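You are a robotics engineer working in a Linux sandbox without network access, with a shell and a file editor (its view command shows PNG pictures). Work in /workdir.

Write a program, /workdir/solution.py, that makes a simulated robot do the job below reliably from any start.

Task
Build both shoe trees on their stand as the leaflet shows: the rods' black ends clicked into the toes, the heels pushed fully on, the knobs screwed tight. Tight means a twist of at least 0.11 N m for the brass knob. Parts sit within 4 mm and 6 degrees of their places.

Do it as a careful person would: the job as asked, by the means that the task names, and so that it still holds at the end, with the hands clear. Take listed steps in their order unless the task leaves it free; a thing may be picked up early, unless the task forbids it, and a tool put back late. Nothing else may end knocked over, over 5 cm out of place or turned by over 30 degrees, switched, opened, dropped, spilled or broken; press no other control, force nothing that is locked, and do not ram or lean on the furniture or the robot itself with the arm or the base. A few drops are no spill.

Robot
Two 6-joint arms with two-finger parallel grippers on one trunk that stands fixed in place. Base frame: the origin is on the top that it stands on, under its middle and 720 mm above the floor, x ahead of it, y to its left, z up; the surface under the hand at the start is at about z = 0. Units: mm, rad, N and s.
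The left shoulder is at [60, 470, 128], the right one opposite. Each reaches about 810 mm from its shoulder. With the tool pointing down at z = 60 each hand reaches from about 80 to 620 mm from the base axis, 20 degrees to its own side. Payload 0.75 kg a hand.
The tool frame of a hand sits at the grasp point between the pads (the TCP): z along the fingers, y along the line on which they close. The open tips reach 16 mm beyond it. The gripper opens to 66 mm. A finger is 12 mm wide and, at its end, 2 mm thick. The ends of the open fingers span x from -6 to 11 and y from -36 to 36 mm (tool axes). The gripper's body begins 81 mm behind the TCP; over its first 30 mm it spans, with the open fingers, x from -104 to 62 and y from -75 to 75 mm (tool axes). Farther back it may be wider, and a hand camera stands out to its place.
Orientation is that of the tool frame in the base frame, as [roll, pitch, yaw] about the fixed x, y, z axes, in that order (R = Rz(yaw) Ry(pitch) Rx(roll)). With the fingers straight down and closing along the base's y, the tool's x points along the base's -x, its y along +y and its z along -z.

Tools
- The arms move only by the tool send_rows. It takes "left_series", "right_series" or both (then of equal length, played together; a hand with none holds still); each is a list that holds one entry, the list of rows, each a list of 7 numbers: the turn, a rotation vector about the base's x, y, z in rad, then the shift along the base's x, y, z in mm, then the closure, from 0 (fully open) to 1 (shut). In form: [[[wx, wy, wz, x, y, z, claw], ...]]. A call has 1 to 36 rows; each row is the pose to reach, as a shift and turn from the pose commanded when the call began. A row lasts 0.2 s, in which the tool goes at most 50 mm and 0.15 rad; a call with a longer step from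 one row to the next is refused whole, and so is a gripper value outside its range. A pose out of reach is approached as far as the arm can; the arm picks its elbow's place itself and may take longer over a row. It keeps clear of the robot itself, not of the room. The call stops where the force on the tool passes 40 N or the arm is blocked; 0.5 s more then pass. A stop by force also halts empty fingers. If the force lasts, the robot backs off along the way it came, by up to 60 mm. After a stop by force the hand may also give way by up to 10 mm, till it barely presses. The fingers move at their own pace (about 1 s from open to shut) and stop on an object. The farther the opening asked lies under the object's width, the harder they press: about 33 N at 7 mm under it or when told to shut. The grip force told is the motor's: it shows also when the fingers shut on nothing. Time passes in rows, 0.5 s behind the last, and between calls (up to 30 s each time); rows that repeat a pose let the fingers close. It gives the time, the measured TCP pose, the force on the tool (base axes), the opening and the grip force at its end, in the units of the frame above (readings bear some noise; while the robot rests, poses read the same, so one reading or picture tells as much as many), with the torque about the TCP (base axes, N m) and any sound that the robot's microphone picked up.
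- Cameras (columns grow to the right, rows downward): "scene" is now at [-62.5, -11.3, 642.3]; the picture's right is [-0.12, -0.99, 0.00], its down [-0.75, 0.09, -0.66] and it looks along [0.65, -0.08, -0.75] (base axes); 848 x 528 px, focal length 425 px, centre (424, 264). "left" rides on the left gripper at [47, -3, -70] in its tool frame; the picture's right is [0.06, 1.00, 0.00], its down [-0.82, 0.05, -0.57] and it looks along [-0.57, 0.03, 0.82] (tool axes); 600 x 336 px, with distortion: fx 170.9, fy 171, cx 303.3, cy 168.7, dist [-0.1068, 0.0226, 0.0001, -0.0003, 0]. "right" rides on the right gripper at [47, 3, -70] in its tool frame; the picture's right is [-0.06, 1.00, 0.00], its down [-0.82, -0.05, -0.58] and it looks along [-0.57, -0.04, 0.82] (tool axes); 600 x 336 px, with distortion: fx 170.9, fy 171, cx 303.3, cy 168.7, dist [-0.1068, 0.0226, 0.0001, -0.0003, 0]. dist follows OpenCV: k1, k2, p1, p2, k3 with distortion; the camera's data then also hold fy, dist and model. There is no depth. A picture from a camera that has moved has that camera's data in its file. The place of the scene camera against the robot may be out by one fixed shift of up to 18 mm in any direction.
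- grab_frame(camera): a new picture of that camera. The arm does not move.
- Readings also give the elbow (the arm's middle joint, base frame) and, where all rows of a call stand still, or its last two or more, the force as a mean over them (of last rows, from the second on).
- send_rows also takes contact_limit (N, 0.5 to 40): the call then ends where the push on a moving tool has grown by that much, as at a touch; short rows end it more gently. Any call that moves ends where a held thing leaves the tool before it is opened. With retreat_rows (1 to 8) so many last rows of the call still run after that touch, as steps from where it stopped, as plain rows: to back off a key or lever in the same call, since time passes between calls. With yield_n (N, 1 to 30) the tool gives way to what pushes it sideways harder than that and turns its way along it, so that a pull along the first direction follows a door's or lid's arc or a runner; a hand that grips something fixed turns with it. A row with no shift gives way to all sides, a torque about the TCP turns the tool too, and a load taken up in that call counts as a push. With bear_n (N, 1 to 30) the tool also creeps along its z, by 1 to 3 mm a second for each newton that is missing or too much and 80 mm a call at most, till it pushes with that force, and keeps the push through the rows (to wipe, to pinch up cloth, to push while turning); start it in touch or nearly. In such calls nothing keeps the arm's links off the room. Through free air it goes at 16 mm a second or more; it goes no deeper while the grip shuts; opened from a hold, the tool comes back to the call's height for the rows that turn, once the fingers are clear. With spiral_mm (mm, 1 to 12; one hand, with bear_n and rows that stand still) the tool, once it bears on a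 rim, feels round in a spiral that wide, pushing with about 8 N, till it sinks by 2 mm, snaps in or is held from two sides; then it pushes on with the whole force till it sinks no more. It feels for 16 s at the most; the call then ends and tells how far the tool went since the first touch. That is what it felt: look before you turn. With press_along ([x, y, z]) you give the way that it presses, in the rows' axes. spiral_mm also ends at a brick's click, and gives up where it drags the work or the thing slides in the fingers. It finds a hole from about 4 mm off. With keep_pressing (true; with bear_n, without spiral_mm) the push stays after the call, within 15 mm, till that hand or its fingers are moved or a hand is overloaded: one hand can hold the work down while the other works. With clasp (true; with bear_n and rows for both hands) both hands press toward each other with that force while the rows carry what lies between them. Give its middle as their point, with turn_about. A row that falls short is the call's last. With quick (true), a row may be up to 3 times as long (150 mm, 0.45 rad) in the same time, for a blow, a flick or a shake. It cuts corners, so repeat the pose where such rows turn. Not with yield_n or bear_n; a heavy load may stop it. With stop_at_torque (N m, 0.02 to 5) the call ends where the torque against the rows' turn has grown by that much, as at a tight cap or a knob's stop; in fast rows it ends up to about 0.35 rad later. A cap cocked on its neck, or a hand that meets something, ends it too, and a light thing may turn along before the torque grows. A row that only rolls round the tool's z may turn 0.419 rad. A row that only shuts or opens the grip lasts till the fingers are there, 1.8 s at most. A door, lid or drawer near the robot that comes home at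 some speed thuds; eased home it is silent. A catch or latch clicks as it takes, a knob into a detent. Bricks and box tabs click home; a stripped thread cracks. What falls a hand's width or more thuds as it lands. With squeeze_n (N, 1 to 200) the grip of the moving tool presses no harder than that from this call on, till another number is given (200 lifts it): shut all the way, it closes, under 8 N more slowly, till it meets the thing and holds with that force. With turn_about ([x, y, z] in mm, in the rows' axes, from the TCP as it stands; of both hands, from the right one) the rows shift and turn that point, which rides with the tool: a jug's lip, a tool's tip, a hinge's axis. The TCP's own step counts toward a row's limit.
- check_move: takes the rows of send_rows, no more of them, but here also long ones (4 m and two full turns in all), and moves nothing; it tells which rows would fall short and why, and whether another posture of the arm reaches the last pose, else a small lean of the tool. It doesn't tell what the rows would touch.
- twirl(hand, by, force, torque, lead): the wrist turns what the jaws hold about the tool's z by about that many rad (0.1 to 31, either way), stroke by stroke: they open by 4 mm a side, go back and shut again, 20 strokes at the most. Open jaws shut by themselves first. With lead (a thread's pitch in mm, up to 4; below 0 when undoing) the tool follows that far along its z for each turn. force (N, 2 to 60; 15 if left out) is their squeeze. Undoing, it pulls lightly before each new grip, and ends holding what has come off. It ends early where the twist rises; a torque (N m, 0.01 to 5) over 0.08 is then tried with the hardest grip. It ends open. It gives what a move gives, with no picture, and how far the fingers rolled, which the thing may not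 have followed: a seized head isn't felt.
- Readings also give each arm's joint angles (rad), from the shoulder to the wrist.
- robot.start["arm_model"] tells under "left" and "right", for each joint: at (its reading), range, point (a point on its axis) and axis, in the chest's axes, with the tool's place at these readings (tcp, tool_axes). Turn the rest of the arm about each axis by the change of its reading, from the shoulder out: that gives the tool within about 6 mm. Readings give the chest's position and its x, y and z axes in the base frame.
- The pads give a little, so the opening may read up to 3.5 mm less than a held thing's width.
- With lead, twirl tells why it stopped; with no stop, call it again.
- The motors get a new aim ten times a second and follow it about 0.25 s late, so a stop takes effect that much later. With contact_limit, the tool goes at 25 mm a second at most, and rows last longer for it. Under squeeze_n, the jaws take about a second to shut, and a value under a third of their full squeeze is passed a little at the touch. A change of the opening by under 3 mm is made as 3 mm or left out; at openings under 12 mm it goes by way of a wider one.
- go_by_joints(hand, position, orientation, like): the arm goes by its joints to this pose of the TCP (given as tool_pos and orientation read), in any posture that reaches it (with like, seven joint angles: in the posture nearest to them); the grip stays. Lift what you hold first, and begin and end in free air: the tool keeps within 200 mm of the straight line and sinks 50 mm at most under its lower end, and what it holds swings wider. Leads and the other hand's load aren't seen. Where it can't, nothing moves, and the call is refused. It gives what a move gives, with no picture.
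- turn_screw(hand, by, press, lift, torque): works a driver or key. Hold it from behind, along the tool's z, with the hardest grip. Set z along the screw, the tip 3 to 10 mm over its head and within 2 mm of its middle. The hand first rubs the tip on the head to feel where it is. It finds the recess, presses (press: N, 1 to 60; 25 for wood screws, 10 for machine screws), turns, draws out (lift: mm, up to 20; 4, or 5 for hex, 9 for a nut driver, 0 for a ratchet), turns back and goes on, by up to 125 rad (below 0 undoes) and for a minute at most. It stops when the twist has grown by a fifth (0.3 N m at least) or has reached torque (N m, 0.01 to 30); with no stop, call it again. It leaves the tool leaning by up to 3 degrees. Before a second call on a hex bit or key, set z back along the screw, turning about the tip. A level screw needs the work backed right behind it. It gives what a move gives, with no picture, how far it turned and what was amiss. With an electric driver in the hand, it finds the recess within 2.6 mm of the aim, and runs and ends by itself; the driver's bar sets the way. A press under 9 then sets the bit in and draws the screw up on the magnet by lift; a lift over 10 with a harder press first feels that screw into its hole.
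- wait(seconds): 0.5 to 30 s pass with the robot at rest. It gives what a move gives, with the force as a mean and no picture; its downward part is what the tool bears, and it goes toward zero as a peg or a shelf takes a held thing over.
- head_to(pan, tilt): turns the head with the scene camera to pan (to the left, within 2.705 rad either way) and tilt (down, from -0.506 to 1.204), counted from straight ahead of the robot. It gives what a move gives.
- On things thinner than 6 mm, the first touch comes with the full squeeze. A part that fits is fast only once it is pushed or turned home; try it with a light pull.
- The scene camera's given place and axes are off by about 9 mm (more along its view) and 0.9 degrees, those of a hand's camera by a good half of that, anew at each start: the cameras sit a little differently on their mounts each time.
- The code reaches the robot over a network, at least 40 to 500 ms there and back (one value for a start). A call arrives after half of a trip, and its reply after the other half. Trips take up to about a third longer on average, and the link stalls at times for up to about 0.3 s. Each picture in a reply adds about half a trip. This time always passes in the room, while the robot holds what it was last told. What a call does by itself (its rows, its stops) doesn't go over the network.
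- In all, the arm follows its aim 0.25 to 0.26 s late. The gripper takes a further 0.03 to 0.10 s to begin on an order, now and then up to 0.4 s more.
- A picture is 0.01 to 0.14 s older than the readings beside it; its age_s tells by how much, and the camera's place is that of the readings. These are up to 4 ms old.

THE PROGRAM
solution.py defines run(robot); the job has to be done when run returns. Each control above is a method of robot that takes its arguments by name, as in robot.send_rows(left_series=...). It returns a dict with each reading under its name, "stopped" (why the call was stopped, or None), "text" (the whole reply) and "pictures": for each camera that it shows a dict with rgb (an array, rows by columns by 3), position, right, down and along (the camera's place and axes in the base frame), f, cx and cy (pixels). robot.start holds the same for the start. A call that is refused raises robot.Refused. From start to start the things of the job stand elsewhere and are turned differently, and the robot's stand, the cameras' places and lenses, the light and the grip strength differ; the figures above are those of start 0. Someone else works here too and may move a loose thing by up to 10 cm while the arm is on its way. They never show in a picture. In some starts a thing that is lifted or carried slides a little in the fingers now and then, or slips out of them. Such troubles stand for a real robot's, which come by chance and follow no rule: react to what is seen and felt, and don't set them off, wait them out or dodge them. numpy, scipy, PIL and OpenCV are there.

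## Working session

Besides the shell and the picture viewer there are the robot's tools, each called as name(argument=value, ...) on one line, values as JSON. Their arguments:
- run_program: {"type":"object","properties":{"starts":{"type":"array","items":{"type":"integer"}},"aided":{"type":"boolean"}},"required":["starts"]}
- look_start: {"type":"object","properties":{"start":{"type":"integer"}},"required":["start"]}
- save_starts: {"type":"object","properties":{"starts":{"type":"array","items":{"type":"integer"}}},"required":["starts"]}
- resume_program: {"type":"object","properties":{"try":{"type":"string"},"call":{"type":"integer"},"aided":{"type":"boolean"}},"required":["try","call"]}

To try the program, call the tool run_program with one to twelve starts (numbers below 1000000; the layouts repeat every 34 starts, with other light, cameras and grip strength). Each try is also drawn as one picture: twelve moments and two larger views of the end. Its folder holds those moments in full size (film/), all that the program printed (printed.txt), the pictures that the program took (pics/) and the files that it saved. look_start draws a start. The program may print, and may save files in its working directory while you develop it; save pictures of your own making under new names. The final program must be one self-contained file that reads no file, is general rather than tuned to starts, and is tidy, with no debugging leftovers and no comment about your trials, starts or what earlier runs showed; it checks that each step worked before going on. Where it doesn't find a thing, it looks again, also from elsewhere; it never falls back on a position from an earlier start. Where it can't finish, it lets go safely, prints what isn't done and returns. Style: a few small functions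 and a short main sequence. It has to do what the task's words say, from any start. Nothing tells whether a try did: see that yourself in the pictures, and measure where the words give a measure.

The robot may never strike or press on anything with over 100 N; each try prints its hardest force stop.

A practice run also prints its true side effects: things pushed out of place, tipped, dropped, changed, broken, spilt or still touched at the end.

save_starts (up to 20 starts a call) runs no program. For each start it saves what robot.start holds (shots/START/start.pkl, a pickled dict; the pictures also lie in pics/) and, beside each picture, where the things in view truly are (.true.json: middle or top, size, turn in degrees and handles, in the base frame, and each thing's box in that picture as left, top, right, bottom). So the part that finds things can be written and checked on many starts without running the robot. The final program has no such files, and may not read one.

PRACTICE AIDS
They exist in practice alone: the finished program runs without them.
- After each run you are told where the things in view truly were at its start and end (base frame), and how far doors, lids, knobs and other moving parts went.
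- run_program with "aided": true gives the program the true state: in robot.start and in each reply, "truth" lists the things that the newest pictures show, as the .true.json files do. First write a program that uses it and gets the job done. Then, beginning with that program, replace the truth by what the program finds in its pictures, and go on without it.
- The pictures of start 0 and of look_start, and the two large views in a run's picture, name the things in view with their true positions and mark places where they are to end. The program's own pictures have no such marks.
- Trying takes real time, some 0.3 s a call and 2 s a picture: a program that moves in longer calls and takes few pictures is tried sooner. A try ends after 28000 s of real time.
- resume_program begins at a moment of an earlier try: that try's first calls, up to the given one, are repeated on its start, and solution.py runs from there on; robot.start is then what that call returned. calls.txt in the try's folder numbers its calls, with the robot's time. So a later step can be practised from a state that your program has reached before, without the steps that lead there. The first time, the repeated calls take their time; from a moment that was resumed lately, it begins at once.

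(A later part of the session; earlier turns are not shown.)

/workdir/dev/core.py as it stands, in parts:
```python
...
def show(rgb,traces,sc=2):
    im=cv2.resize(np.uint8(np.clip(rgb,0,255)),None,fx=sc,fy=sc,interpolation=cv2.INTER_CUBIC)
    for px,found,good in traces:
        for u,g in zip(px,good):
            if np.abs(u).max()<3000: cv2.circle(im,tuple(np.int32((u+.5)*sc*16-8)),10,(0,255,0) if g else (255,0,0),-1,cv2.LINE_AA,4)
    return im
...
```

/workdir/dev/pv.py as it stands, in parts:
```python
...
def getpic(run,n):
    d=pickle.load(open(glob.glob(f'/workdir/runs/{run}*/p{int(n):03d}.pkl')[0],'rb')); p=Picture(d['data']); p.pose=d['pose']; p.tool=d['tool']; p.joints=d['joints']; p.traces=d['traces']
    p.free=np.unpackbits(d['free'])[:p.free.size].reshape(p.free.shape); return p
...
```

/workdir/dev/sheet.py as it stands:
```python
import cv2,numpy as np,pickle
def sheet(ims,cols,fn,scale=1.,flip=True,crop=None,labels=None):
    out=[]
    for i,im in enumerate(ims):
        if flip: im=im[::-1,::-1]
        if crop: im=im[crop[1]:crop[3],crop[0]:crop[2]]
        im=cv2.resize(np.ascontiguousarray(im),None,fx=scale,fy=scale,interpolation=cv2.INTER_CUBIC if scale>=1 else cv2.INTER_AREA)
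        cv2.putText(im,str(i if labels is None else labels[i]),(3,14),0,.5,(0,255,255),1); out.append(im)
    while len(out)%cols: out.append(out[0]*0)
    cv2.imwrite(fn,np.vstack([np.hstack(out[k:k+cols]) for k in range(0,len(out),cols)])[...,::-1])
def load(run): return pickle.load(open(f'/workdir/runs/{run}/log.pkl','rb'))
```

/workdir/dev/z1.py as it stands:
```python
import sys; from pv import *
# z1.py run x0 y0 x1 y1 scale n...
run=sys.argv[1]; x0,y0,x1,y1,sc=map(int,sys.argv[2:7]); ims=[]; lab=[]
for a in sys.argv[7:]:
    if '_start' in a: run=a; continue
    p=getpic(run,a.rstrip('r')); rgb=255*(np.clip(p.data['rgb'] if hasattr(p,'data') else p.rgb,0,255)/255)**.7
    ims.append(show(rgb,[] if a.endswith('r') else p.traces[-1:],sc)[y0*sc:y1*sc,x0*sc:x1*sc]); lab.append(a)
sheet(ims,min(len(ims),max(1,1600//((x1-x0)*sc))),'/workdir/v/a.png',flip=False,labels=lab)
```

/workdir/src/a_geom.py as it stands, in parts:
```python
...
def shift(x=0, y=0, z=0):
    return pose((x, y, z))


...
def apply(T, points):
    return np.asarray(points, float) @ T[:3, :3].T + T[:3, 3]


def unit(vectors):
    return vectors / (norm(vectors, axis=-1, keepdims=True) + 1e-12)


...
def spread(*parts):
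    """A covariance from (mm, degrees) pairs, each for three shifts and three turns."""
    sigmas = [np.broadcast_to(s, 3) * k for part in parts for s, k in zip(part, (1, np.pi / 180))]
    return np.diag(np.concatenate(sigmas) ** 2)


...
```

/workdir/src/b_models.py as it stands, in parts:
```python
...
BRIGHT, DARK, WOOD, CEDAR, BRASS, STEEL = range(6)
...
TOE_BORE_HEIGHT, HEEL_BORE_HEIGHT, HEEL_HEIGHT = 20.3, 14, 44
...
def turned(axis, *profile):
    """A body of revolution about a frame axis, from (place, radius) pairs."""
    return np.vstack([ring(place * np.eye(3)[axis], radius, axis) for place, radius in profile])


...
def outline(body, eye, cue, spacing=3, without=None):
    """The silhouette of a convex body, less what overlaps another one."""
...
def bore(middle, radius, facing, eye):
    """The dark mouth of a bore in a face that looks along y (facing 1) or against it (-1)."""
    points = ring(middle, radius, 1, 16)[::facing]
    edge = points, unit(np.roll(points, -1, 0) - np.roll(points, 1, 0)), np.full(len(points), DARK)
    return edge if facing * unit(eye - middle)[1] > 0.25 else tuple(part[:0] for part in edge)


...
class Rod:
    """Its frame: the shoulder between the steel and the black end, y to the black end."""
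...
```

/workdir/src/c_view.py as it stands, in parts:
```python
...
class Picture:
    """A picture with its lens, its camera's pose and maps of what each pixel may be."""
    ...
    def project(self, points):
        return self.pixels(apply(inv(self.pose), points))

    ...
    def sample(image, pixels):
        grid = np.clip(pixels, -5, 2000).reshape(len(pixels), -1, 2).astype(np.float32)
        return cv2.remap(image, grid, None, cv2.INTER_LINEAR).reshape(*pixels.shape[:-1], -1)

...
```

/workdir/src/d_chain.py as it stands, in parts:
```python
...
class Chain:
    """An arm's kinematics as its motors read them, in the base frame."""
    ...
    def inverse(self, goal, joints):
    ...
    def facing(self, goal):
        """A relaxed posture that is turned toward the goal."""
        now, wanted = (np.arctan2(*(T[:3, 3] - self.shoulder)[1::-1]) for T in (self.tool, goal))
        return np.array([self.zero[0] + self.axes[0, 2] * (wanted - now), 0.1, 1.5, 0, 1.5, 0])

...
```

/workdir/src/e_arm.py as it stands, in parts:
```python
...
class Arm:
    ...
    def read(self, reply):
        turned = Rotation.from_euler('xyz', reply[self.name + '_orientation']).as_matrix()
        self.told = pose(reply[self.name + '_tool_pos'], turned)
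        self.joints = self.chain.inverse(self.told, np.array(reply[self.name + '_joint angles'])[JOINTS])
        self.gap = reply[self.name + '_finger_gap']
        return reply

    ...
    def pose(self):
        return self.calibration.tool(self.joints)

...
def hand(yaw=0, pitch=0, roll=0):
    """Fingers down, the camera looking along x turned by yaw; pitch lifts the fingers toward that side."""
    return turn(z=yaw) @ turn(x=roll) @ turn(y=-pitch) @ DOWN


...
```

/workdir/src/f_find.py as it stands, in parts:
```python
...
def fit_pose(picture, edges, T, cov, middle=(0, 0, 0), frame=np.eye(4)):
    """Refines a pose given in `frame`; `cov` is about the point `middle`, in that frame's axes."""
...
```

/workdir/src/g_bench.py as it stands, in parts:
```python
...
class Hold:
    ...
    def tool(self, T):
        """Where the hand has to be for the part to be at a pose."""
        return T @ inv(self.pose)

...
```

run_program(starts=[0])

```text
start 0: the program ran to its end; ended at 17 s after 33 calls; force stops 0; side effects: none; picture: runs/014_start0/film.png
truly, at the start (base frame, mm): cedar toe piece middle [288.0, 232.0, 35.0], turned -5.0 degrees; cedar heel piece middle [220.0, -473.0, 30.0], turned -24.0 degrees; cedar toe piece middle [402.0, 232.0, 35.0], turned 5.0 degrees; cedar heel piece middle [309.0, -487.0, 26.0], turned -30.0 degrees; steel rod middle [271.0, -267.0, 23.0], turned 0.0 degrees; steel rod middle [321.0, -267.0, 23.0], turned 0.0 degrees; brass knob middle [389.0, 374.0, 20.0], turned -64.0 degrees; steel rod middle [371.0, -267.0, 23.0], turned 0.0 degrees; steel rod middle [421.0, -267.0, 23.0], turned 0.0 degrees; brass knob middle [482.0, 326.0, 20.0], turned -60.0 degrees; shoe tree stand middle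 [345.0, -25.0, 29.0], turned -90.0 degrees; grey work board middle [345.0, -25.0, 12.0], turned -90.0 degrees; leaflet middle [619.0, 360.0, 133.0], turned -90.0 degrees; yellow football shirt middle [627.0, -15.0, 35.0], its own corners (two of the hem, then the upper outer ends) [[546.0, -11.0, 2.0], [622.0, 8.0, 1.0], [643.0, -113.0, 1.0], [566.0, 58.0, 3.0]], the middle of its top edge [719.0, -68.0, 2.0], 17% lying open
truly, at the end (base frame, mm): cedar toe piece middle [288.0, 232.0, 35.0], turned -5.0 degrees; cedar heel piece middle [220.0, -473.0, 30.0], turned -24.0 degrees; cedar toe piece middle [402.0, 232.0, 35.0], turned 5.0 degrees; cedar heel piece middle [309.0, -487.0, 26.0], turned -30.0 degrees; steel rod middle [271.0, -267.0, 23.0], turned 0.0 degrees; steel rod middle [321.0, -267.0, 23.0], turned 0.0 degrees; brass knob middle [389.0, 374.0, 20.0], turned -64.0 degrees; steel rod middle [371.0, -267.0, 23.0], turned 0.0 degrees; steel rod middle [421.0, -267.0, 23.0], turned 0.0 degrees; brass knob middle [482.0, 326.0, 20.0], turned -60.0 degrees; shoe tree stand middle [345.0, -25.0, 29.0], turned -90.0 degrees; grey work board middle [345.0, -25.0, 12.0], turned -90.0 degrees; leaflet middle [619.0, -410.0, 133.0], turned -90.0 degrees; leaflet middle [619.0, 360.0, 133.0], turned -90.0 degrees; yellow football shirt middle [627.0, -15.0, 35.0], its own corners (two of the hem, then the upper outer ends) [[546.0, -11.0, 2.0], [622.0, 8.0, 1.0], [643.0, -113.0, 1.0], [566.0, 58.0, 3.0]], the middle of its top edge [719.0, -68.0, 2.0], 17% lying open
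```

```bash
cd /workdir; cut -c1-420 runs/014_start0/log.txt | head -14;  cut -c1-130 runs/014_start0/log.txt | tail -n +15
```

```text
3 8s move right <-95.0 -255.0 200.0 | h40.0 z(0.0 0.0 -)> -> True err [ 0.9 -1.1 -0.4 -0.   0.5 -0.2] F [ 7.4 10.   4.9] gap 66.10
3 8s {'stopped': None, 'every row is in reach': '', 'pictures': {}}
3 8s 145 0 0 True 1.1 every row is in reach
3 8s 145 0 20 True 0.5 right hand would fall short: row 3 (row 3: the arm would meet the robot's body; short by 21.0 mm and 0.0 rad; no clear posture reaches the last pose from here; it does with the tool turned by [-0.175, 0.192, -0.07] rad about the base axes)
3 8s 145 0 -20 True 0.5 every row is in reach
3 8s 145 45 0 True 0.5 right hand would fall short: row 3 (row 3: the arm would meet the robot's body; short by 37.0 mm and 0.0 rad; no clear posture reaches the last pose from here; it does with the tool turned by [0.0, 0.524, 0.0] rad about the base axes)
3 8s 145 45 20 True 0.6 right hand would fall short: row 2, 3 (row 2: the arm would meet the robot's body; short by 5.0 mm and 0.0 rad; no clear posture reaches the last pose from here)
3 8s 145 45 -20 True 0.5 right hand would fall short: row 3 (row 3: the arm would meet the robot's body; short by 3.0 mm and 0.0 rad; no clear posture reaches the last pose from here; it does with the tool turned by [-0.192, 0.192, 0.0] rad about the base axes)
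3 8s 145 90 0 True 0.5 right hand would fall short: row 3 (row 3: the arm would meet the robot's body; short by 49.0 mm and 0.0 rad; no clear posture reaches the last pose from here)
3 8s 145 90 20 True 0.6 right hand would fall short: row 2, 3 (row 2: the arm would meet the robot's body; short by 6.0 mm and 0.0 rad; no clear posture reaches the last pose from here)
3 8s 145 90 -20 True 0.5 right hand would fall short: row 3 (row 3: the arm would meet the robot's body; short by 57.0 mm and 0.0 rad; no clear posture reaches the last pose from here)
3 8s 145 135 0 True 0.5 right hand would fall short: row 3 (row 3: the arm would meet the robot's body; short by 42.0 mm and 0.0 rad; no clear posture reaches the last pose from here)
3 8s 145 135 20 True 0.5 right hand would fall short: row 3 (row 3: the arm would meet the robot's body; short by 17.0 mm and 0.0 rad; no clear posture reaches the last pose from here; it does with the tool turned by [-0.175, 0.175, 0.087] rad about the base axes)
3 8s 145 135 -20 True 0.6 right hand would fall short: row 2, 3 (row 2: the arm would meet the robot's body; short by 5.0 mm and 0.0 rad; no clear posture reaches the last pose from here)
3 8s 145 175 0 False 0.5 every row is in reach
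3 8s 145 175 20 False 0.5 right hand would fall short: row 2, 3 (row 2: joint 6 at its end (1 is at the shoulder); short by 20.0 m
3 8s 145 175 -20 True 0.6 right hand would fall short: row 2, 3 (row 2: the arm would meet the robot's body; short by 24.0 mm and 
3 8s 180 0 0 True 0.4 every row is in reach
3 8s 180 0 20 True 1.1 every row is in reach
3 8s 180 0 -20 True 0.4 every row is in reach
3 8s 180 45 0 True 0.5 every row is in reach
3 8s 180 45 20 True 0.5 right hand would fall short: row 3 (row 3: the arm would meet the robot's body; short by 4.0 mm and 0.0 ra
3 8s 180 45 -20 True 0.4 every row is in reach
3 8s 180 90 0 True 0.4 every row is in reach
3 8s 180 90 20 True 0.4 every row is in reach
3 8s 180 90 -20 True 0.5 every row is in reach
3 8s 180 135 0 True 0.4 every row is in reach
3 8s 180 135 20 True 0.4 every row is in reach
3 8s 180 135 -20 True 0.5 right hand would fall short: row 3 (row 3: the arm would meet the robot's body; short by 14.0 mm and 0.0
3 8s 180 175 0 False 0.5 every row is in reach
3 8s 180 175 20 False 0.5 right hand would fall short: row 2, 3 (row 2: joint 6 at its end (1 is at the shoulder); short by 20.0 m
3 8s 180 175 -20 True 0.6 right hand would fall short: row 3 (row 3: the arm would meet the robot's body; short by 55.0 mm and 0.0
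3 8s END cpu 1.74
```

```bash
cd /workdir; ls runs/013_start0 | grep -v '^p[0-9]'; ls runs/013_start0/film; python -c "
from PIL import Image; print(Image.open('runs/013_start0/film.png').size)"; awk '/> mount_heel/{n++} n==1' runs/013_start0/log.txt | sed -E 's/ arr//; s/ -> True//; s/  +/ /g' | grep -E 'HEEL|fit_part|heel at' | cut -c1-200 | tail -18
```

```text
calls.txt
cp_cal.pkl
cp_rods.pkl
cp_toes.pkl
film
film.png
log.txt
pics
printed.txt
sends.pkl
solution.py
00_0s.png
01_34s.png
02_75s.png
03_107s.png
04_162s.png
05_229s.png
06_318s.png
07_433s.png
08_578s.png
09_666s.png
10_781s.png
11_852s.png
(1280, 1000)
326 731s fit_part pic92 RoddedToe <50.0 15.0 26.6 | h-0.0 z(0.0 0.0 +)> -> Fit(0.73 n188 <48.4 16.2 26.6 | h0.9 z(0.0 0.0 +)> [-2.4 1.2 -0. -0. 0. 0.9])
329 739s fit_part pic93 Heel <48.9 -119.0 32.5 | h-0.2 z(0.0 -0.0 +)> -> Fit(0.74 n50 <48.9 -118.2 32.0 | h1.2 z(-0.0 -0.1 +)> [-0.1 0.7 -0.4 0.1 -0. 1.3])
331 742s fit_part pic94 Heel <48.9 -119.0 32.5 | h-0.2 z(0.0 -0.0 +)> -> Fit(0.86 n55 <48.9 -118.0 32.3 | h-0.5 z(-0.0 -0.0 +)> [-0.1 1. -0.1 -0. -0. -0.4])
335 747s fit_part pic95 Heel <18.5 0.1 22.4 | h90.0 z(-25.2 -0.2 -)> <50.2 -110.3 60.2 | h89.7 z(0.2 25.3 -)> -> Fit(0.72 n42 <18.5 0.3 22.5 | h89.8 z(-24.9 -0.3 -)> [ 0.1 0.2 0.1 -0.2 -0.3 -0.1])
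336 750s HEEL -4 <-1.4 -4.7 -0.7 | h0.2 z(0.0 0.1 +)> [-11.80 -9.70 -0.60]
337 751s HEEL 3 <-0.6 2.0 -0.1 | h0.1 z(0.0 0.2 +)> [-12.20 -10.40 -0.60]
338 753s HEEL 6 <0.4 6.9 -0.6 | h0.2 z(0.1 0.2 +)> [-13.70 -11.20 -0.40]
339 755s HEEL 10 <0.6 11.2 -0.5 | h0.4 z(-0.2 0.3 +)> [-13.00 -9.90 1.80]
340 756s HEEL 14 <0.6 14.6 -0.2 | h0.1 z(-0.2 0.3 +)> [-5.70 -4.90 3.10]
341 758s HEEL 18 <0.1 18.0 -0.4 | h-0.1 z(-0.3 0.4 +)> [-12.00 -10.20 -0.10]
342 760s HEEL 22 <-0.7 20.7 -0.5 | h-0.0 z(-0.1 0.4 +)> [-13.70 -12.30 -0.30]
343 761s HEEL 26 <0.0 20.4 -0.2 | h0.2 z(-0.0 1.0 +)> [-14.20 -18.10 4.10]
344 763s HEEL push 6 <0.4 20.4 -0.1 | h0.4 z(-0.0 1.1 +)> [-9.90 -13.60 1.10]
345 765s HEEL push 10 <0.4 20.4 0.0 | h0.4 z(-0.2 1.3 +)> [-12.30 -20.60 -0.20]
346 767s HEEL push 14 <0.6 20.7 0.1 | h0.6 z(-0.2 1.5 +)> [-11.40 -22.50 -0.30]
347 768s HEEL push 18 <0.9 21.0 0.2 | h0.6 z(-0.2 1.6 +)> [-10.20 -24.80 -0.70]
348 770s HEEL push 21 <1.5 21.4 0.2 | h0.8 z(-0.2 1.9 +)> [-17.60 -36.20 -0.10]
353 781s fit_part pic96 Heel <51.1 -82.9 33.1 | h1.7 z(-0.1 2.0 +)> -> Fit(0.61 n49 <51.3 -83.4 32.9 | h2.8 z(-0.1 1.9 +)> [ 0.1 -0.6 -0.2 0.1 0. 1.1])
```

View /workdir/runs/013_start0/film.png

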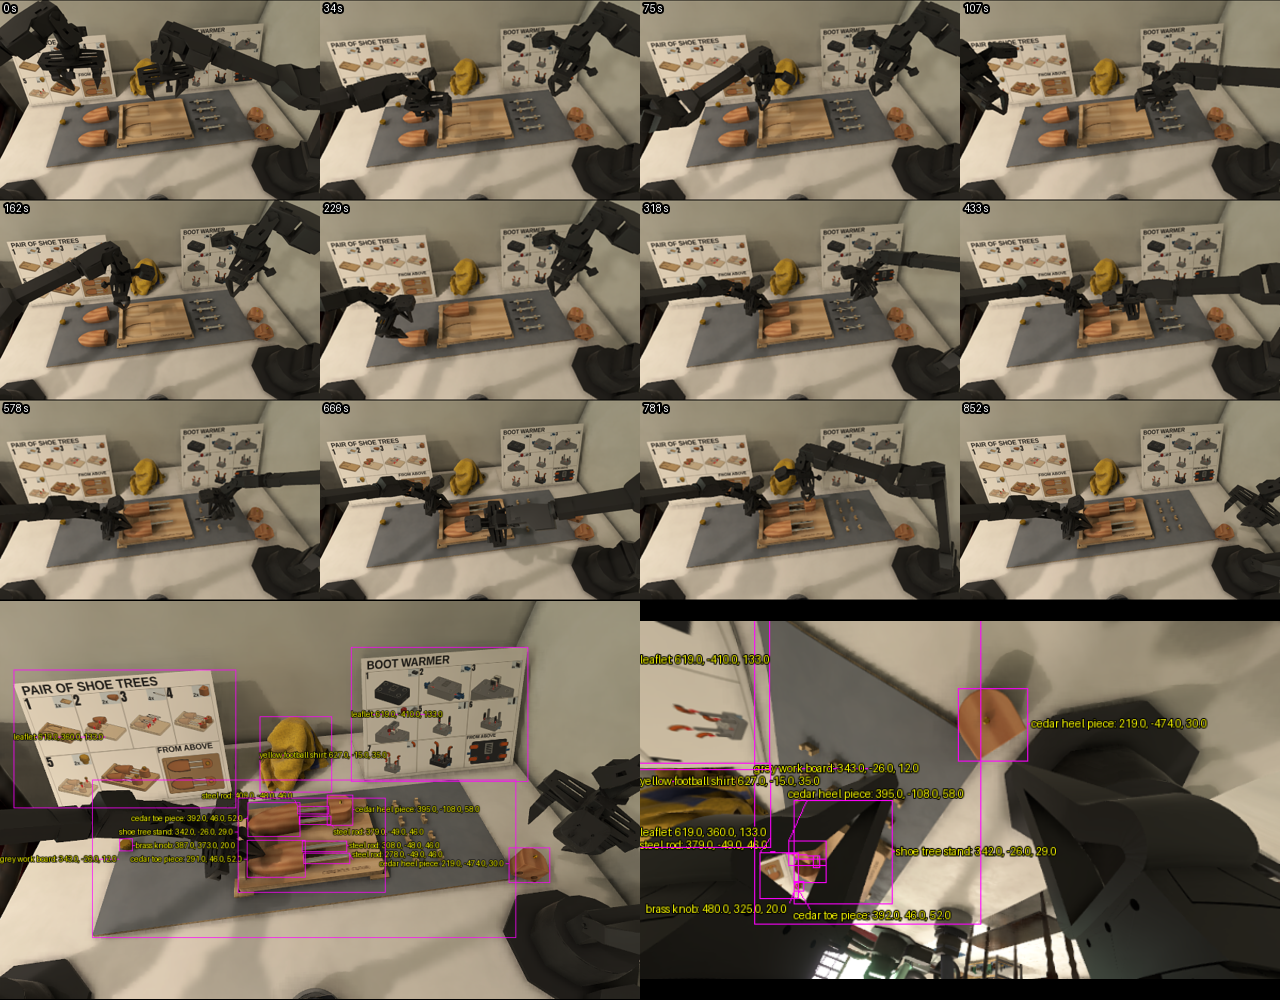

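```bash
cd /workdir/dev; python z1.py 013_start6 235 30 365 336 3 74r 75r 76r 77r 2>&1 | tail -3
```

```text
(no output)
```

View /workdir/v/a.png

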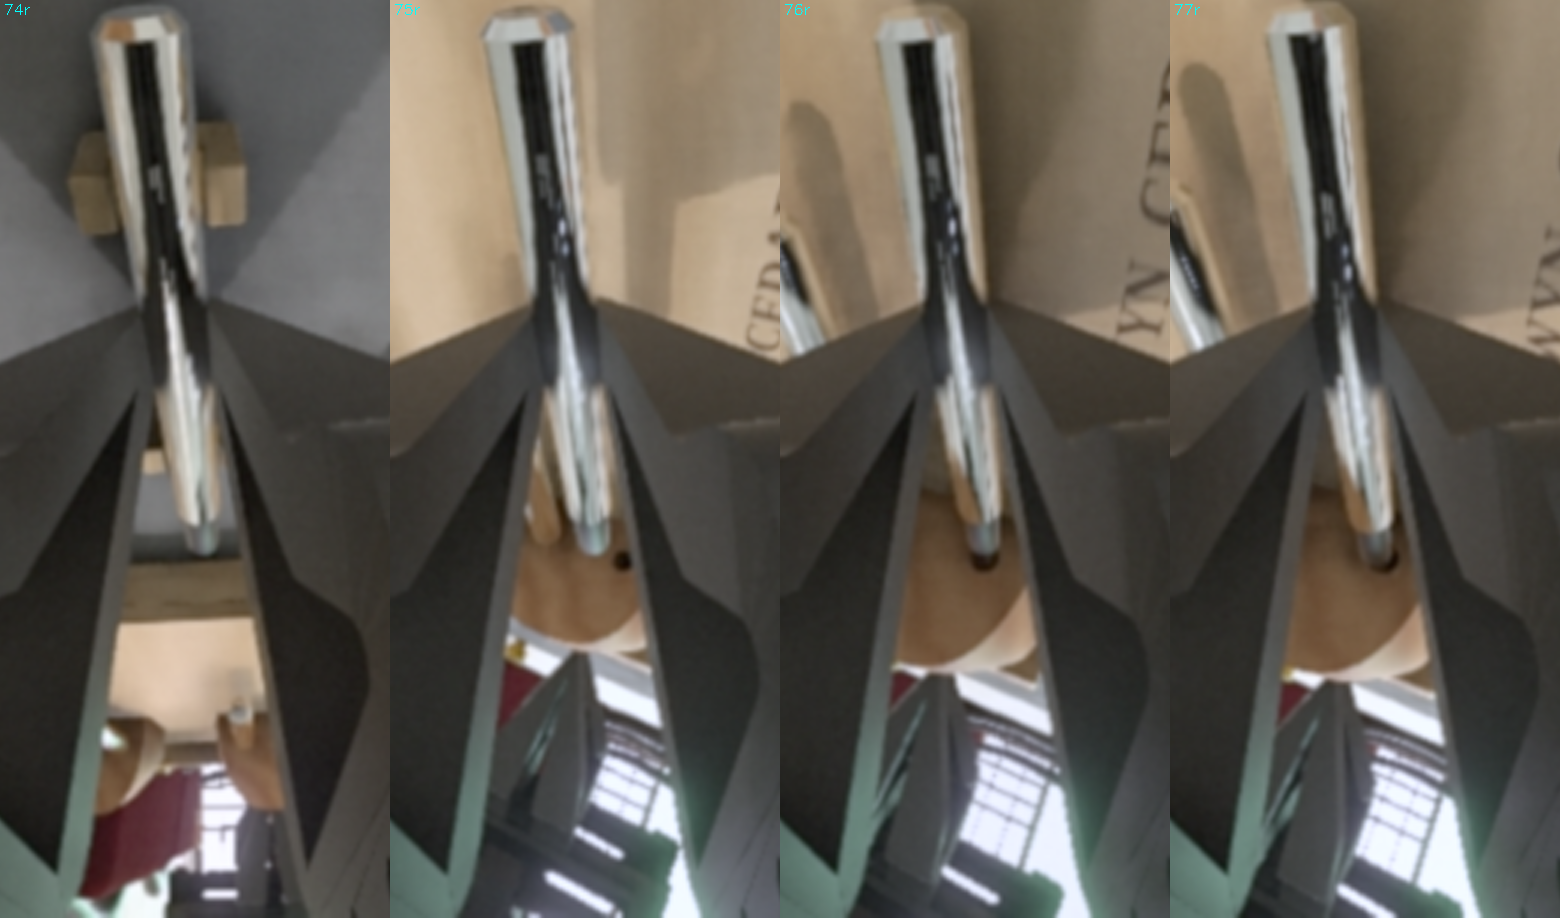

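```bash
cd /workdir; cat dev/core.py | head -50; cat > dev/t20.py <<'E'
import re,sys; from pv import *
import core
PLAIN=6
def P(s):
    m=re.match(r'<(\S+) (\S+) (\S+) \| h(\S+) z\((\S+) (\S+) (.)\)>',s); x,y,z,h,a,b=map(float,m.groups()[:6])
    zz=np.sin(np.radians([a,b])); zz=np.r_[zz,np.sqrt(1-zz@zz)*(1 if m[7]=='+' else -1)]
    yy=np.array([-np.sin(np.radians(h)),np.cos(np.radians(h)),0]); yy[2]=-(yy[:2]@zz[:2])/zz[2]; yy=unit(yy)
    return pose((x,y,z),np.c_[np.cross(yy,zz),yy,zz])
tip=turned(1,(0,3.4),(18,3.4),(20,2.2))
def tip_edges(eye): return outline(tip,eye,PLAIN,0.8,Rod.steel)
ims=[];lab=[]
for run in '013_start0','013_start6':
    L=open(f'/workdir/runs/{run}/log.txt').read().split('> insert_rod')[1:]
    for blk in L:
        x,side=map(float,blk.split('\n')[0].split())
        fs=re.findall(r'SeatedToe <[^>]*> -> Fit\(\S+ n(\d+) (<[^>]*>)',blk); toe=P(max(fs,key=lambda f:int(f[0]))[1])
        m=re.findall(r'fit_part pic(\d+) Rod (<[^>]*>) (<[^>]*>) ->',blk); held=P(m[0][1]); n=int(m[1][0])
        tips=re.findall(r'TIP (\S+ \S+ \[[^\]]*\])',blk)
        p=getpic(run,n); p.maps=np.dstack([p.maps,1-p.maps[...,WOOD]]); 
        p.free[:]=1
        f=fit_pose(p,tip_edges,held,spread(((.3,.3,.3),(.1,2,1))),(0,-50,0),p.tool)
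        d=apply(inv(held)@f.pose,(0,20,0))-(0,20,0)
        g=fit_pose(p,lambda eye:bore((side,0,TOE_BORE_HEIGHT),3.6,-1,eye),toe,spread(((2,.1,2),.01)))
        print(run,n,x,side,'tip %.2f n%d'%(f.share,f.count),d,'bore %.2f'%g.share,g.x[:3],len(tips),tips[0])
        im=show(255*(np.clip(p.rgb,0,255)/255)**.7,[f.trace,g.trace],8); c=np.int32(f.trace[0].mean(0)*8); ims.append(im[c[1]-150:c[1]+150,c[0]-180:c[0]+180]); lab.append(str(n))
sheet(ims,4,'/workdir/v/a.png',flip=False,labels=lab)
E
cd dev; python t20.py
```

```text
import glob,sys,pickle
sys.path.insert(0,'/workdir/dev')
from sheet import *
_src={f.split('/')[-1]:open(f).read() for f in sorted(glob.glob('/workdir/src/*.py'))}
for k in sorted(_src): exec(compile(_src[k],k,'exec'))
np.set_printoptions(precision=2,suppress=True,linewidth=170)
def reading(r,n): return pose(r[n+'_tool_pos'],Rotation.from_euler('xyz',r[n+'_orientation']).as_matrix())
def show(rgb,traces,sc=2):
    im=cv2.resize(np.uint8(np.clip(rgb,0,255)),None,fx=sc,fy=sc,interpolation=cv2.INTER_CUBIC)
    for px,found,good in traces:
        for u,g in zip(px,good):
            if np.abs(u).max()<3000: cv2.circle(im,tuple(np.int32((u+.5)*sc*16-8)),10,(0,255,0) if g else (255,0,0),-1,cv2.LINE_AA,4)
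    return im
def oldmask(p,gap):
    h=(gap-66)*.86
    p.hide([(0,168),(130,168),(238-h,136),(252-h,138),(210-h*1.8,275),(170-h*2,336),(0,336)],6); p.hide([(600,170),(470,175),(360+h,138),(348+h,142),(385+h*1.8,285),(420+h*2,336),(600,336)],6)
def replay(run,name,stand=shift(345,-25,0),verbose=False):
    s,L=load(run); ch=Chain(s['arm_model'][name],np.array([0,0,128.]))
    mount=inv(reading(s,name))@Picture(s['pictures'][name]).pose; cal=Calibration(ch,mount,stand); out={}
    for rnd in (0,1):
      if rnd: cal.cov=cal.cov*9+Calibration(ch,mount,stand).cov*.002
      for i,l in enumerate(L):
        if l['cam']!=name: continue
        p=Picture(l['pic']); q=ch.inverse(p.pose@inv(mount),l['q']); p.gap=l['r'][name+'_finger_gap']; oldmask(p,p.gap)
        p.free[cv2.dilate(p.maps[...,CEDAR],np.ones((5,5)))>.7]=0
        before=cal.camera(q); p.joints=q
        f=cal.fit_stand(p); p.pose=cal.camera(q); p.fit=f; p.q=q; p.tool=cal.tool(q)
        p.free[:]=1; oldmask(p,p.gap)
        if verbose and not rnd: print(i,round(f.share,2),f.count,step_between(before,p.pose)*[1,1,1,57,57,57])
        out[i]=p
    return cal,outTraceback (most recent call last):
  File "/workdir/dev/t20.py", line 16, in <module>
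    fs=re.findall(r'SeatedToe <[^>]*> -> Fit\(\S+ n(\d+) (<[^>]*>)',blk); toe=P(max(fs,key=lambda f:int(f[0]))[1])
                                                                                ~~~^^^^^^^^^^^^^^^^^^^^^^^^^^^
ValueError: max() iterable argument is empty
```

View /workdir/v/a.png

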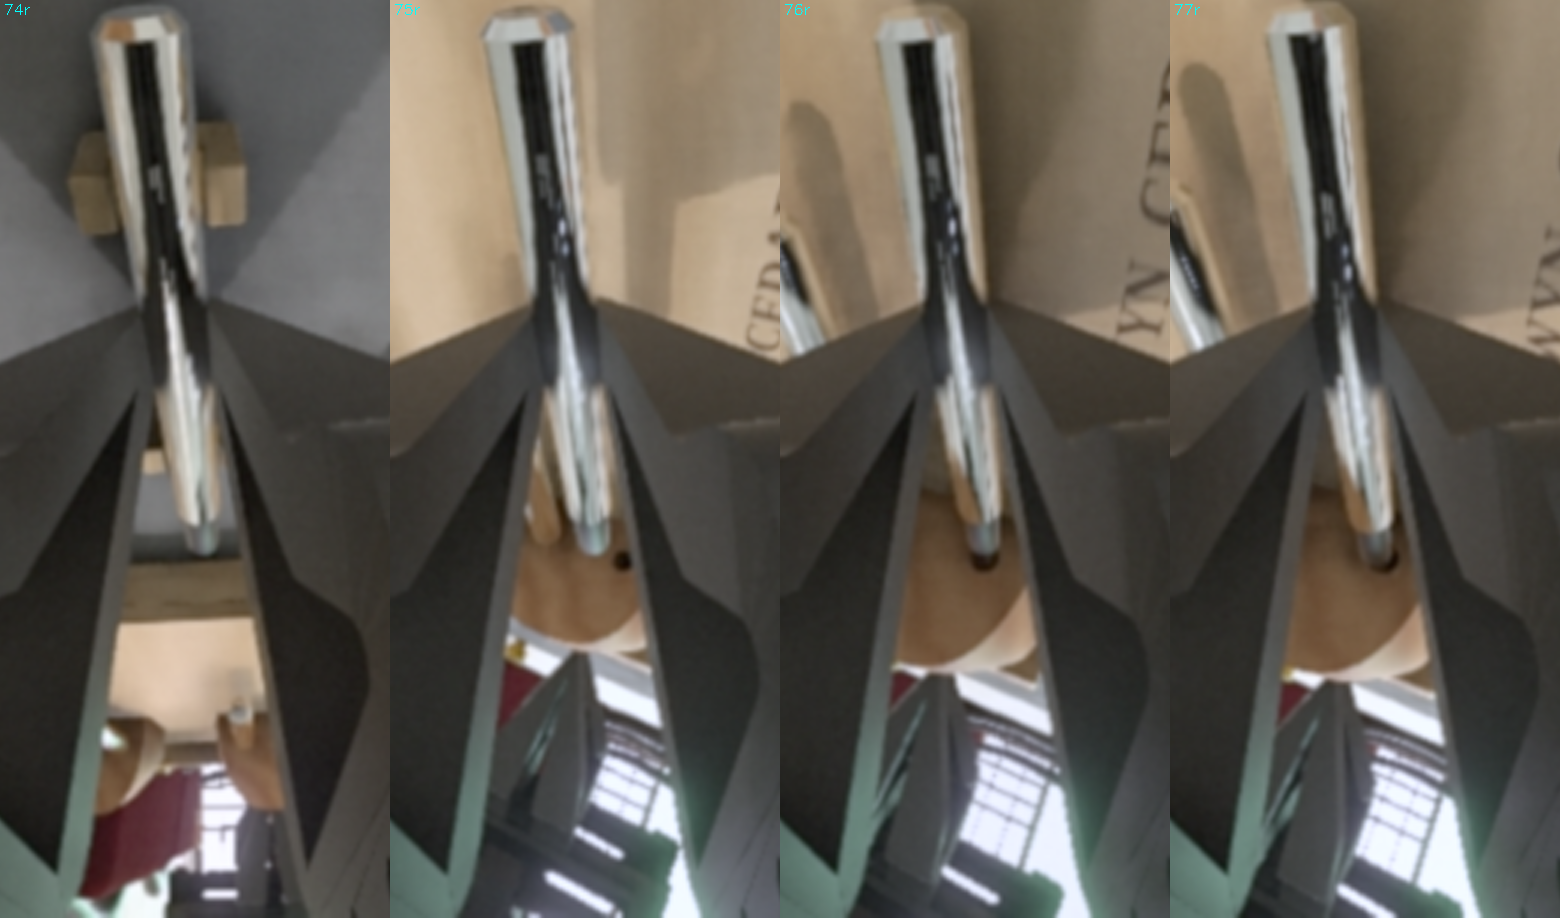

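```bash
cd /workdir/dev; sed -i "s|L=open(f'/workdir/runs/{run}/log.txt').read().split|L=re.sub(' +',' ',open(f'/workdir/runs/{run}/log.txt').read().replace(' arr','')).split|" t20.py; python t20.py
```

```text
013_start0 44 50.0 15.0 tip 0.64 n16 [ 0.47 -0.01 -1.91] bore 0.69 [-3.57  0.    0.6 ] 1 0 0 [-0.2 4.8 0.1]
013_start0 53 50.0 -15.0 tip 0.62 n16 [ 0.19 -0.03  0.77] bore 0.75 [-5.15  0.   -0.01] 1 0 0 [-0.6 5.2 -0.1]
013_start0 62 -50.0 15.0 tip 0.85 n22 [ 0.36 -0.01  0.78] bore 0.81 [-4.35  0.    1.62] 3 0 0 [ 2.1 0.7 -2.2]
013_start0 75 -50.0 -15.0 tip 0.00 n0 [0. 0. 0.] bore 0.75 [-4.5   0.   -0.75] 5 0 0 [ 0.7 -0.3 -2.2]
013_start6 44 50.0 15.0 tip 1.00 n25 [-0.36 -0.04  0.97] bore 1.00 [-1.07  0.    0.74] 1 0 0 [ 0. 4.7 -1.3]
013_start6 53 50.0 -15.0 tip 0.56 n14 [-0.1  -0.04  0.81] bore 1.00 [-0.79  0.    0.56] 1 0 0 [ 0.3 4.5 -1.2]
013_start6 62 -50.0 15.0 tip 0.96 n24 [-0.53 -0.03  0.91] bore 1.00 [-0.54  0.    0.49] 3 0 0 [ 2.5 1. -1. ]
013_start6 75 -50.0 -15.0 tip 0.60 n15 [-0.39 -0.04  0.97] bore 1.00 [-0.44  0.    0.51] 7 0 0 [ 3. 0.4 -3.7]
```

View /workdir/v/a.png

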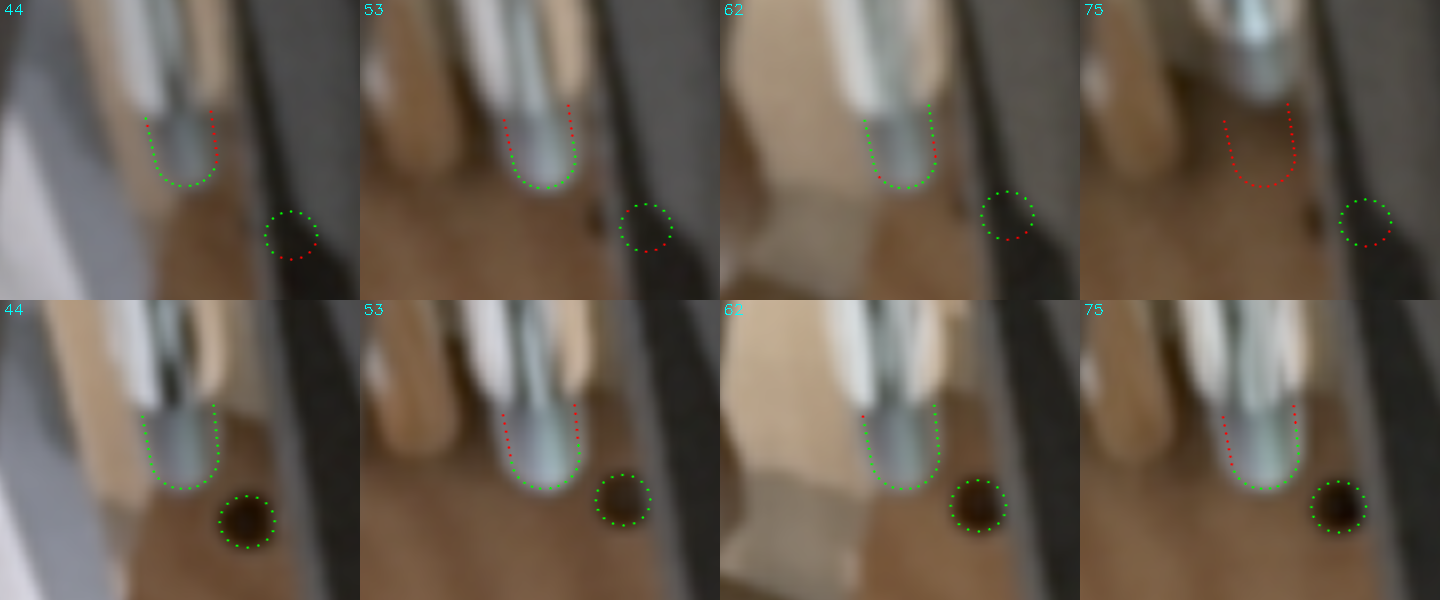

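```bash
cd /workdir/dev; python z1.py 013_start0 255 20 345 260 2 43r 44r 45r 74r 75r 76r 78r 84r; awk '/> insert_rod/{n++} n==4' ../runs/013_start0/log.txt | sed -E 's/ arr//; s/ -> True//; s/  +/ /g' | grep -E 'set_gap|TIP|tip at|after|#' | cut -c1-110 | head -18
```

```text
233 538s set_gap right 66 -> gap 66.10 N 0.00
242 562s set_gap right 28 -> gap 28.10 N 0.10
251 581s set_gap right 0 -> gap 8.40 N 32.90
259 599s tip at [-0.7 -4. 0.1]
260 601s TIP 0 0 [ 0.7 -0.3 -2.2] [-7.00 -21.60 4.80]
265 608s tip at [ 0.7 -4. 1.7]
266 610s TIP 0 1.50 [ 3.2 -0.3 -2.1] [-5.40 -21.70 1.30]
271 617s tip at [ 0.4 -3.2 -1.1]
272 619s TIP 0 -1.50 [ 1.7 -0.4 -2.3] [-7.50 -22.90 3.90]
277 625s tip at [ 2.1 -4.2 -0.1]
278 628s TIP 1.50 0 [ 3.6 -0.3 -2.9] [-6.50 -22.90 3.00]
283 634s tip at [-1.3 -3.1 0.4]
284 637s TIP -1.50 0 [-0.7 3.9 0.5] [-3.80 -13.60 1.40]
289 646s # send_rows {} heard: snap ['heard']
289 646s after [-1.1 21.5 1.2] [-4.60 -21.80 1.30]
291 649s set_gap right 20 -> gap 20.30 N 0.00
294 654s set_gap left 0 -> gap 0.00 N 24.10
300 666s set_gap right 66 -> gap 65.50 N 0.10
```

View /workdir/v/a.png

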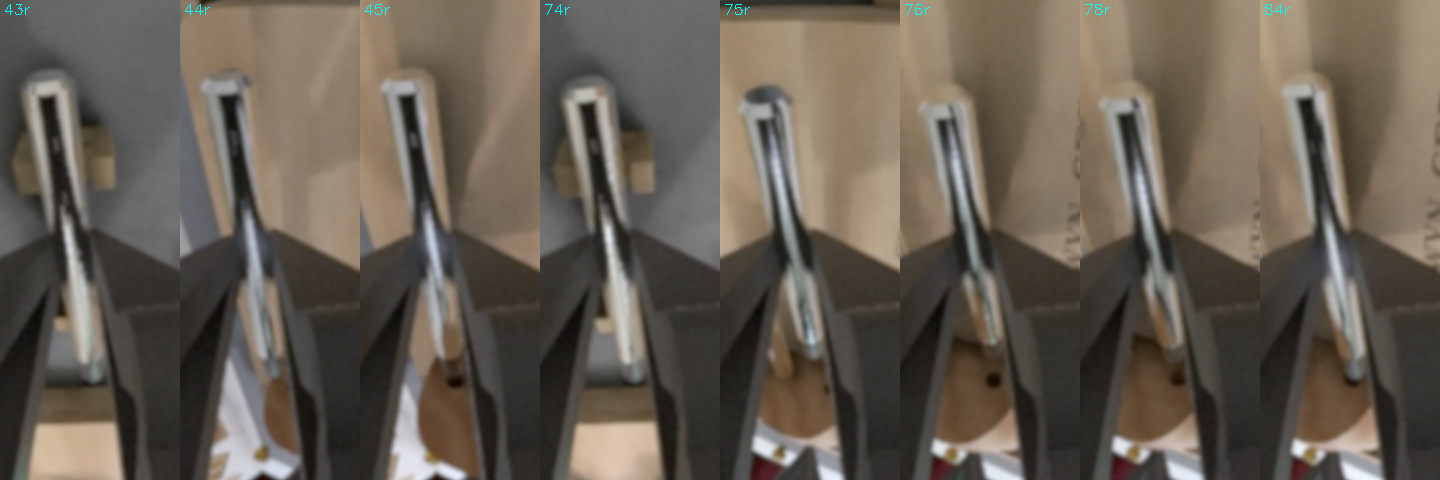

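```bash
cd /workdir; grep -n -B3 -A2 STOP runs/009_start5/log.txt | sed -E 's/ arr//; s/  +/ /g' | cut -c1-220 | tail -14; cd dev; python - <<'E'
from core import *
s=pickle.load(open('/workdir/shots/5/start.pkl','rb'))
ch=Chain(s['arm_model']['right'],s['chest position'])
print(ch.points, ch.zero, ch.limits.T, ch.tool[:3,3], s['right_elbow'])
E
```

```text
--
231-170 419s settle right <35.7 -48.9 56.4 | h88.6 z(0.5 -6.3 -)> 0.50 -> True err [-0.2 -0.3 -0. -0.2 -0.2 -0. ] F [-18.9 -26.9 -3.5] gap 8.40
232-171 419s fit_part pic64 Rod <-44.4 1.1 4.3 | h88.0 z(6.1 -0.5 -)> <35.1 -50.5 55.8 | h88.6 z(0.6 -6.7 -)> -> Fit(0.75 n45 <-42.9 1.1 -1.5 | h87.5 z(13.4 -0.5 -)> [ 0.6 -0.4 -0.2 0.1 -7.3 -0.4])
233-171 419s rod at <-0.6 -24.7 -0.9 | h0.0 z(-0.2 0.3 +)>
234:172 422s # send_rows {'bear_n': 20, 'press_along': [-0.019480555649578856, 0.9997750288816418, -0.008390445536194807], 'spiral_mm': 4} STOP stopped in row 6 (right hand): the force on the tool passed its limit at 40 
235-172 422s press right [-0. 1. -0.] 20 -> <40.1 -41.9 49.0 | h88.7 z(0.2 -7.7 -)> F [18.6 29.3 3.9] gap 8.60
236-172 422s rod at <4.3 -16.2 -8.4 | h0.1 z(0.3 1.3 +)>
--
308-227 548s move right <111.9 -175.7 114.2 | h174.0 z(-0.0 0.0 -)> -> True err [ 0.8 -1.2 -1.7 -1.3 0.9 0.1] F [-15.4 -13.7 -4.5] gap 22.40
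309-228 548s sightings pic85 Rod -> []
310-228 548s examine -> None
311:229 557s # send_rows {} STOP stopped in row 36 (right hand): the arm was blocked (upper arm on something outside); the commanded pose is now the measured one the right upper arm leant on something, up to 47 N / harde
312-229 557s move right <-178.9 -296.9 205.7 | h64.4 z(0.0 0.0 -)> -> False err [11. 1.5 -6.6 -2.6 1.5 0.4] F [ 3.9 0.6 -6. ] gap 22.40
313-229 557s Traceback (most recent call last):
[[  60.1 -470.1   79.9]
 [  60.1 -470.1  127.9]
 [ 193.8 -275.5  322.4]
 [ 300.1 -120.8  391.4]
 [ 353.3  -43.5  425.9]
 [ 352.4  -44.9  321.2]] [ 0.97  0.69  0.53 -0.    1.94  0.97] [[-3.05 -1.82  0.03 -3.05 -1.83 -3.05]
 [ 3.05  1.22  3.11  3.05  2.2   3.05]] [351.6 -46.1 226.2] [194.0, -275.0, 322.0]
```

```bash
cd /workdir/dev; python - <<'E'
from core import *
s=pickle.load(open('/workdir/shots/5/start.pkl','rb'))
ch=Chain(s['arm_model']['right'],s['chest position'])
def elbow(q):
    T=np.eye(4)
    for p,a,ang in list(zip(ch.points,ch.axes,q-ch.zero))[:2]:
        R=cv2.Rodrigues(a*ang)[0]; T=T@pose(p-R@p,R)
    return apply(T,ch.points[2])
for pos,yaw in (((177,-270,199),64),((250,-282,290),40),((205,-418,125),0),((177,-384,125),30),((177,-384,30),30),((152,-344,125),50),((152,-344,30),50),((207,-268,125),50),((181,-243,150),60),((176,-227,125),60)):
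    G=shift(*pos)@hand(yaw); q=ch.inverse(G,ch.facing(G)); print(pos,q,elbow(q))
E
grep -h -o '"name": "[a-z ]*"' ../shots/*/pics/*.true.json | sort | uniq -c | sort -rn | head -20
```

```text
(177, -270, 199) [ 1.04 -0.42  2.08 -0.    1.48 -0.08] [  26.34 -527.79  426.41]
(250, -282, 290) [ 0.78 -0.28  1.66  0.    1.76  0.08] [  40.82 -489.14  432.6 ]
(205, -418, 125) [ 0.34 -0.66  2.49  0.    1.31  0.34] [ -67.71 -515.96  402.01]
(177, -384, 125) [ 0.63 -0.69  2.51  0.    1.33  0.11] [ -57.44 -556.57  396.75]
(177, -384, 30) [ 0.63 -0.48  2.74  0.    0.88  0.11] [  -8.56 -520.59  421.69]
(152, -344, 125) [ 0.94 -0.65  2.48 -0.    1.31  0.07] [ -18.52 -577.87  403.18]
(152, -344, 30) [ 0.94 -0.43  2.71 -0.    0.86  0.07] [  18.1  -527.64  425.39]
(207, -268, 125) [ 0.94 -0.29  2.23 -0.    1.2   0.07] [  42.39 -494.4   432.32]
(181, -243, 150) [ 1.08 -0.3   2.15 -0.    1.29  0.03] [  45.48 -497.47  432.22]
(176, -227, 125) [ 1.13 -0.23  2.17  0.    1.2   0.08] [  55.72 -479.19  433.63]
    408 "name": "steel rod"
    204 "name": "cedar toe piece"
    204 "name": "cedar heel piece"
    204 "name": "brass knob"
    168 "name": "leaflet"
    102 "name": "shoe tree stand"
    102 "name": "grey work board"
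     96 "name": "yellow football shirt"
```

```bash
cd /workdir/dev; python - <<'E'
from core import *
import json
ims=[];lab=[]
for n in (0,1,5,6,13,18,25,28,11,32,22,27):
    s=pickle.load(open(f'/workdir/shots/{n}/start.pkl','rb')); p=Picture(s['pictures']['scene'])
    xs,ys=np.arange(800,-20,-4.),np.arange(850,-850,-4.)
    px=p.project(np.stack(np.broadcast_arrays(xs[:,None],ys,0),-1)); im=np.uint8(np.clip(p.sample(p.rgb,px),0,255)).copy()
    for y in -500,-600,-700,600,700: im[::3,int((850-y)/4)]=(255,0,0)
    im[int(300/4),::3]=(255,0,0)
    ims.append(im); lab.append(str(n))
    print(n,[t['centre'] for t in json.load(open(glob.glob(f'/workdir/shots/{n}/pics/*scene*.true.json')[0]))['things'] if t['name'] in('leaflet','yellow football shirt','shoe tree stand')])
sheet(ims,3,'/workdir/v/a.png',flip=False,labels=lab)
E
```

```text
0 [[345.0, -25.0, 29.0], [619.0, 360.0, 133.0], [627.0, -15.0, 35.0]]
1 [[619.0, -410.0, 133.0], [345.0, -25.0, 29.0], [609.0, 354.0, 133.0]]
5 [[345.0, 25.0, 29.0], [627.0, 35.0, 35.0], [616.0, 398.0, 133.0], [619.0, -360.0, 133.0]]
6 [[619.0, -460.0, 133.0], [345.0, -75.0, 29.0], [619.0, 283.0, 133.0], [627.0, -65.0, 35.0]]
13 [[345.0, -25.0, 29.0], [616.0, 333.0, 133.0], [627.0, -15.0, 35.0], [619.0, -410.0, 133.0]]
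18 [[345.0, 25.0, 29.0], [610.0, 405.0, 133.0], [627.0, 35.0, 35.0], [619.0, -360.0, 133.0]]
25 [[345.0, -25.0, 29.0], [619.0, 360.0, 133.0], [627.0, -15.0, 35.0]]
28 [[345.0, 25.0, 29.0], [627.0, 35.0, 35.0], [619.0, -360.0, 133.0], [616.0, 380.0, 133.0]]
11 [[345.0, -25.0, 29.0], [627.0, -15.0, 35.0], [619.0, 360.0, 133.0], [619.0, -410.0, 133.0]]
32 [[345.0, -25.0, 29.0], [627.0, -15.0, 35.0], [607.0, 319.0, 133.0], [619.0, -410.0, 133.0]]
22 [[619.0, -410.0, 133.0], [345.0, -25.0, 29.0], [616.0, 349.0, 133.0]]
27 [[345.0, -25.0, 29.0], [627.0, -15.0, 35.0], [619.0, 360.0, 133.0], [619.0, -410.0, 133.0]]
```

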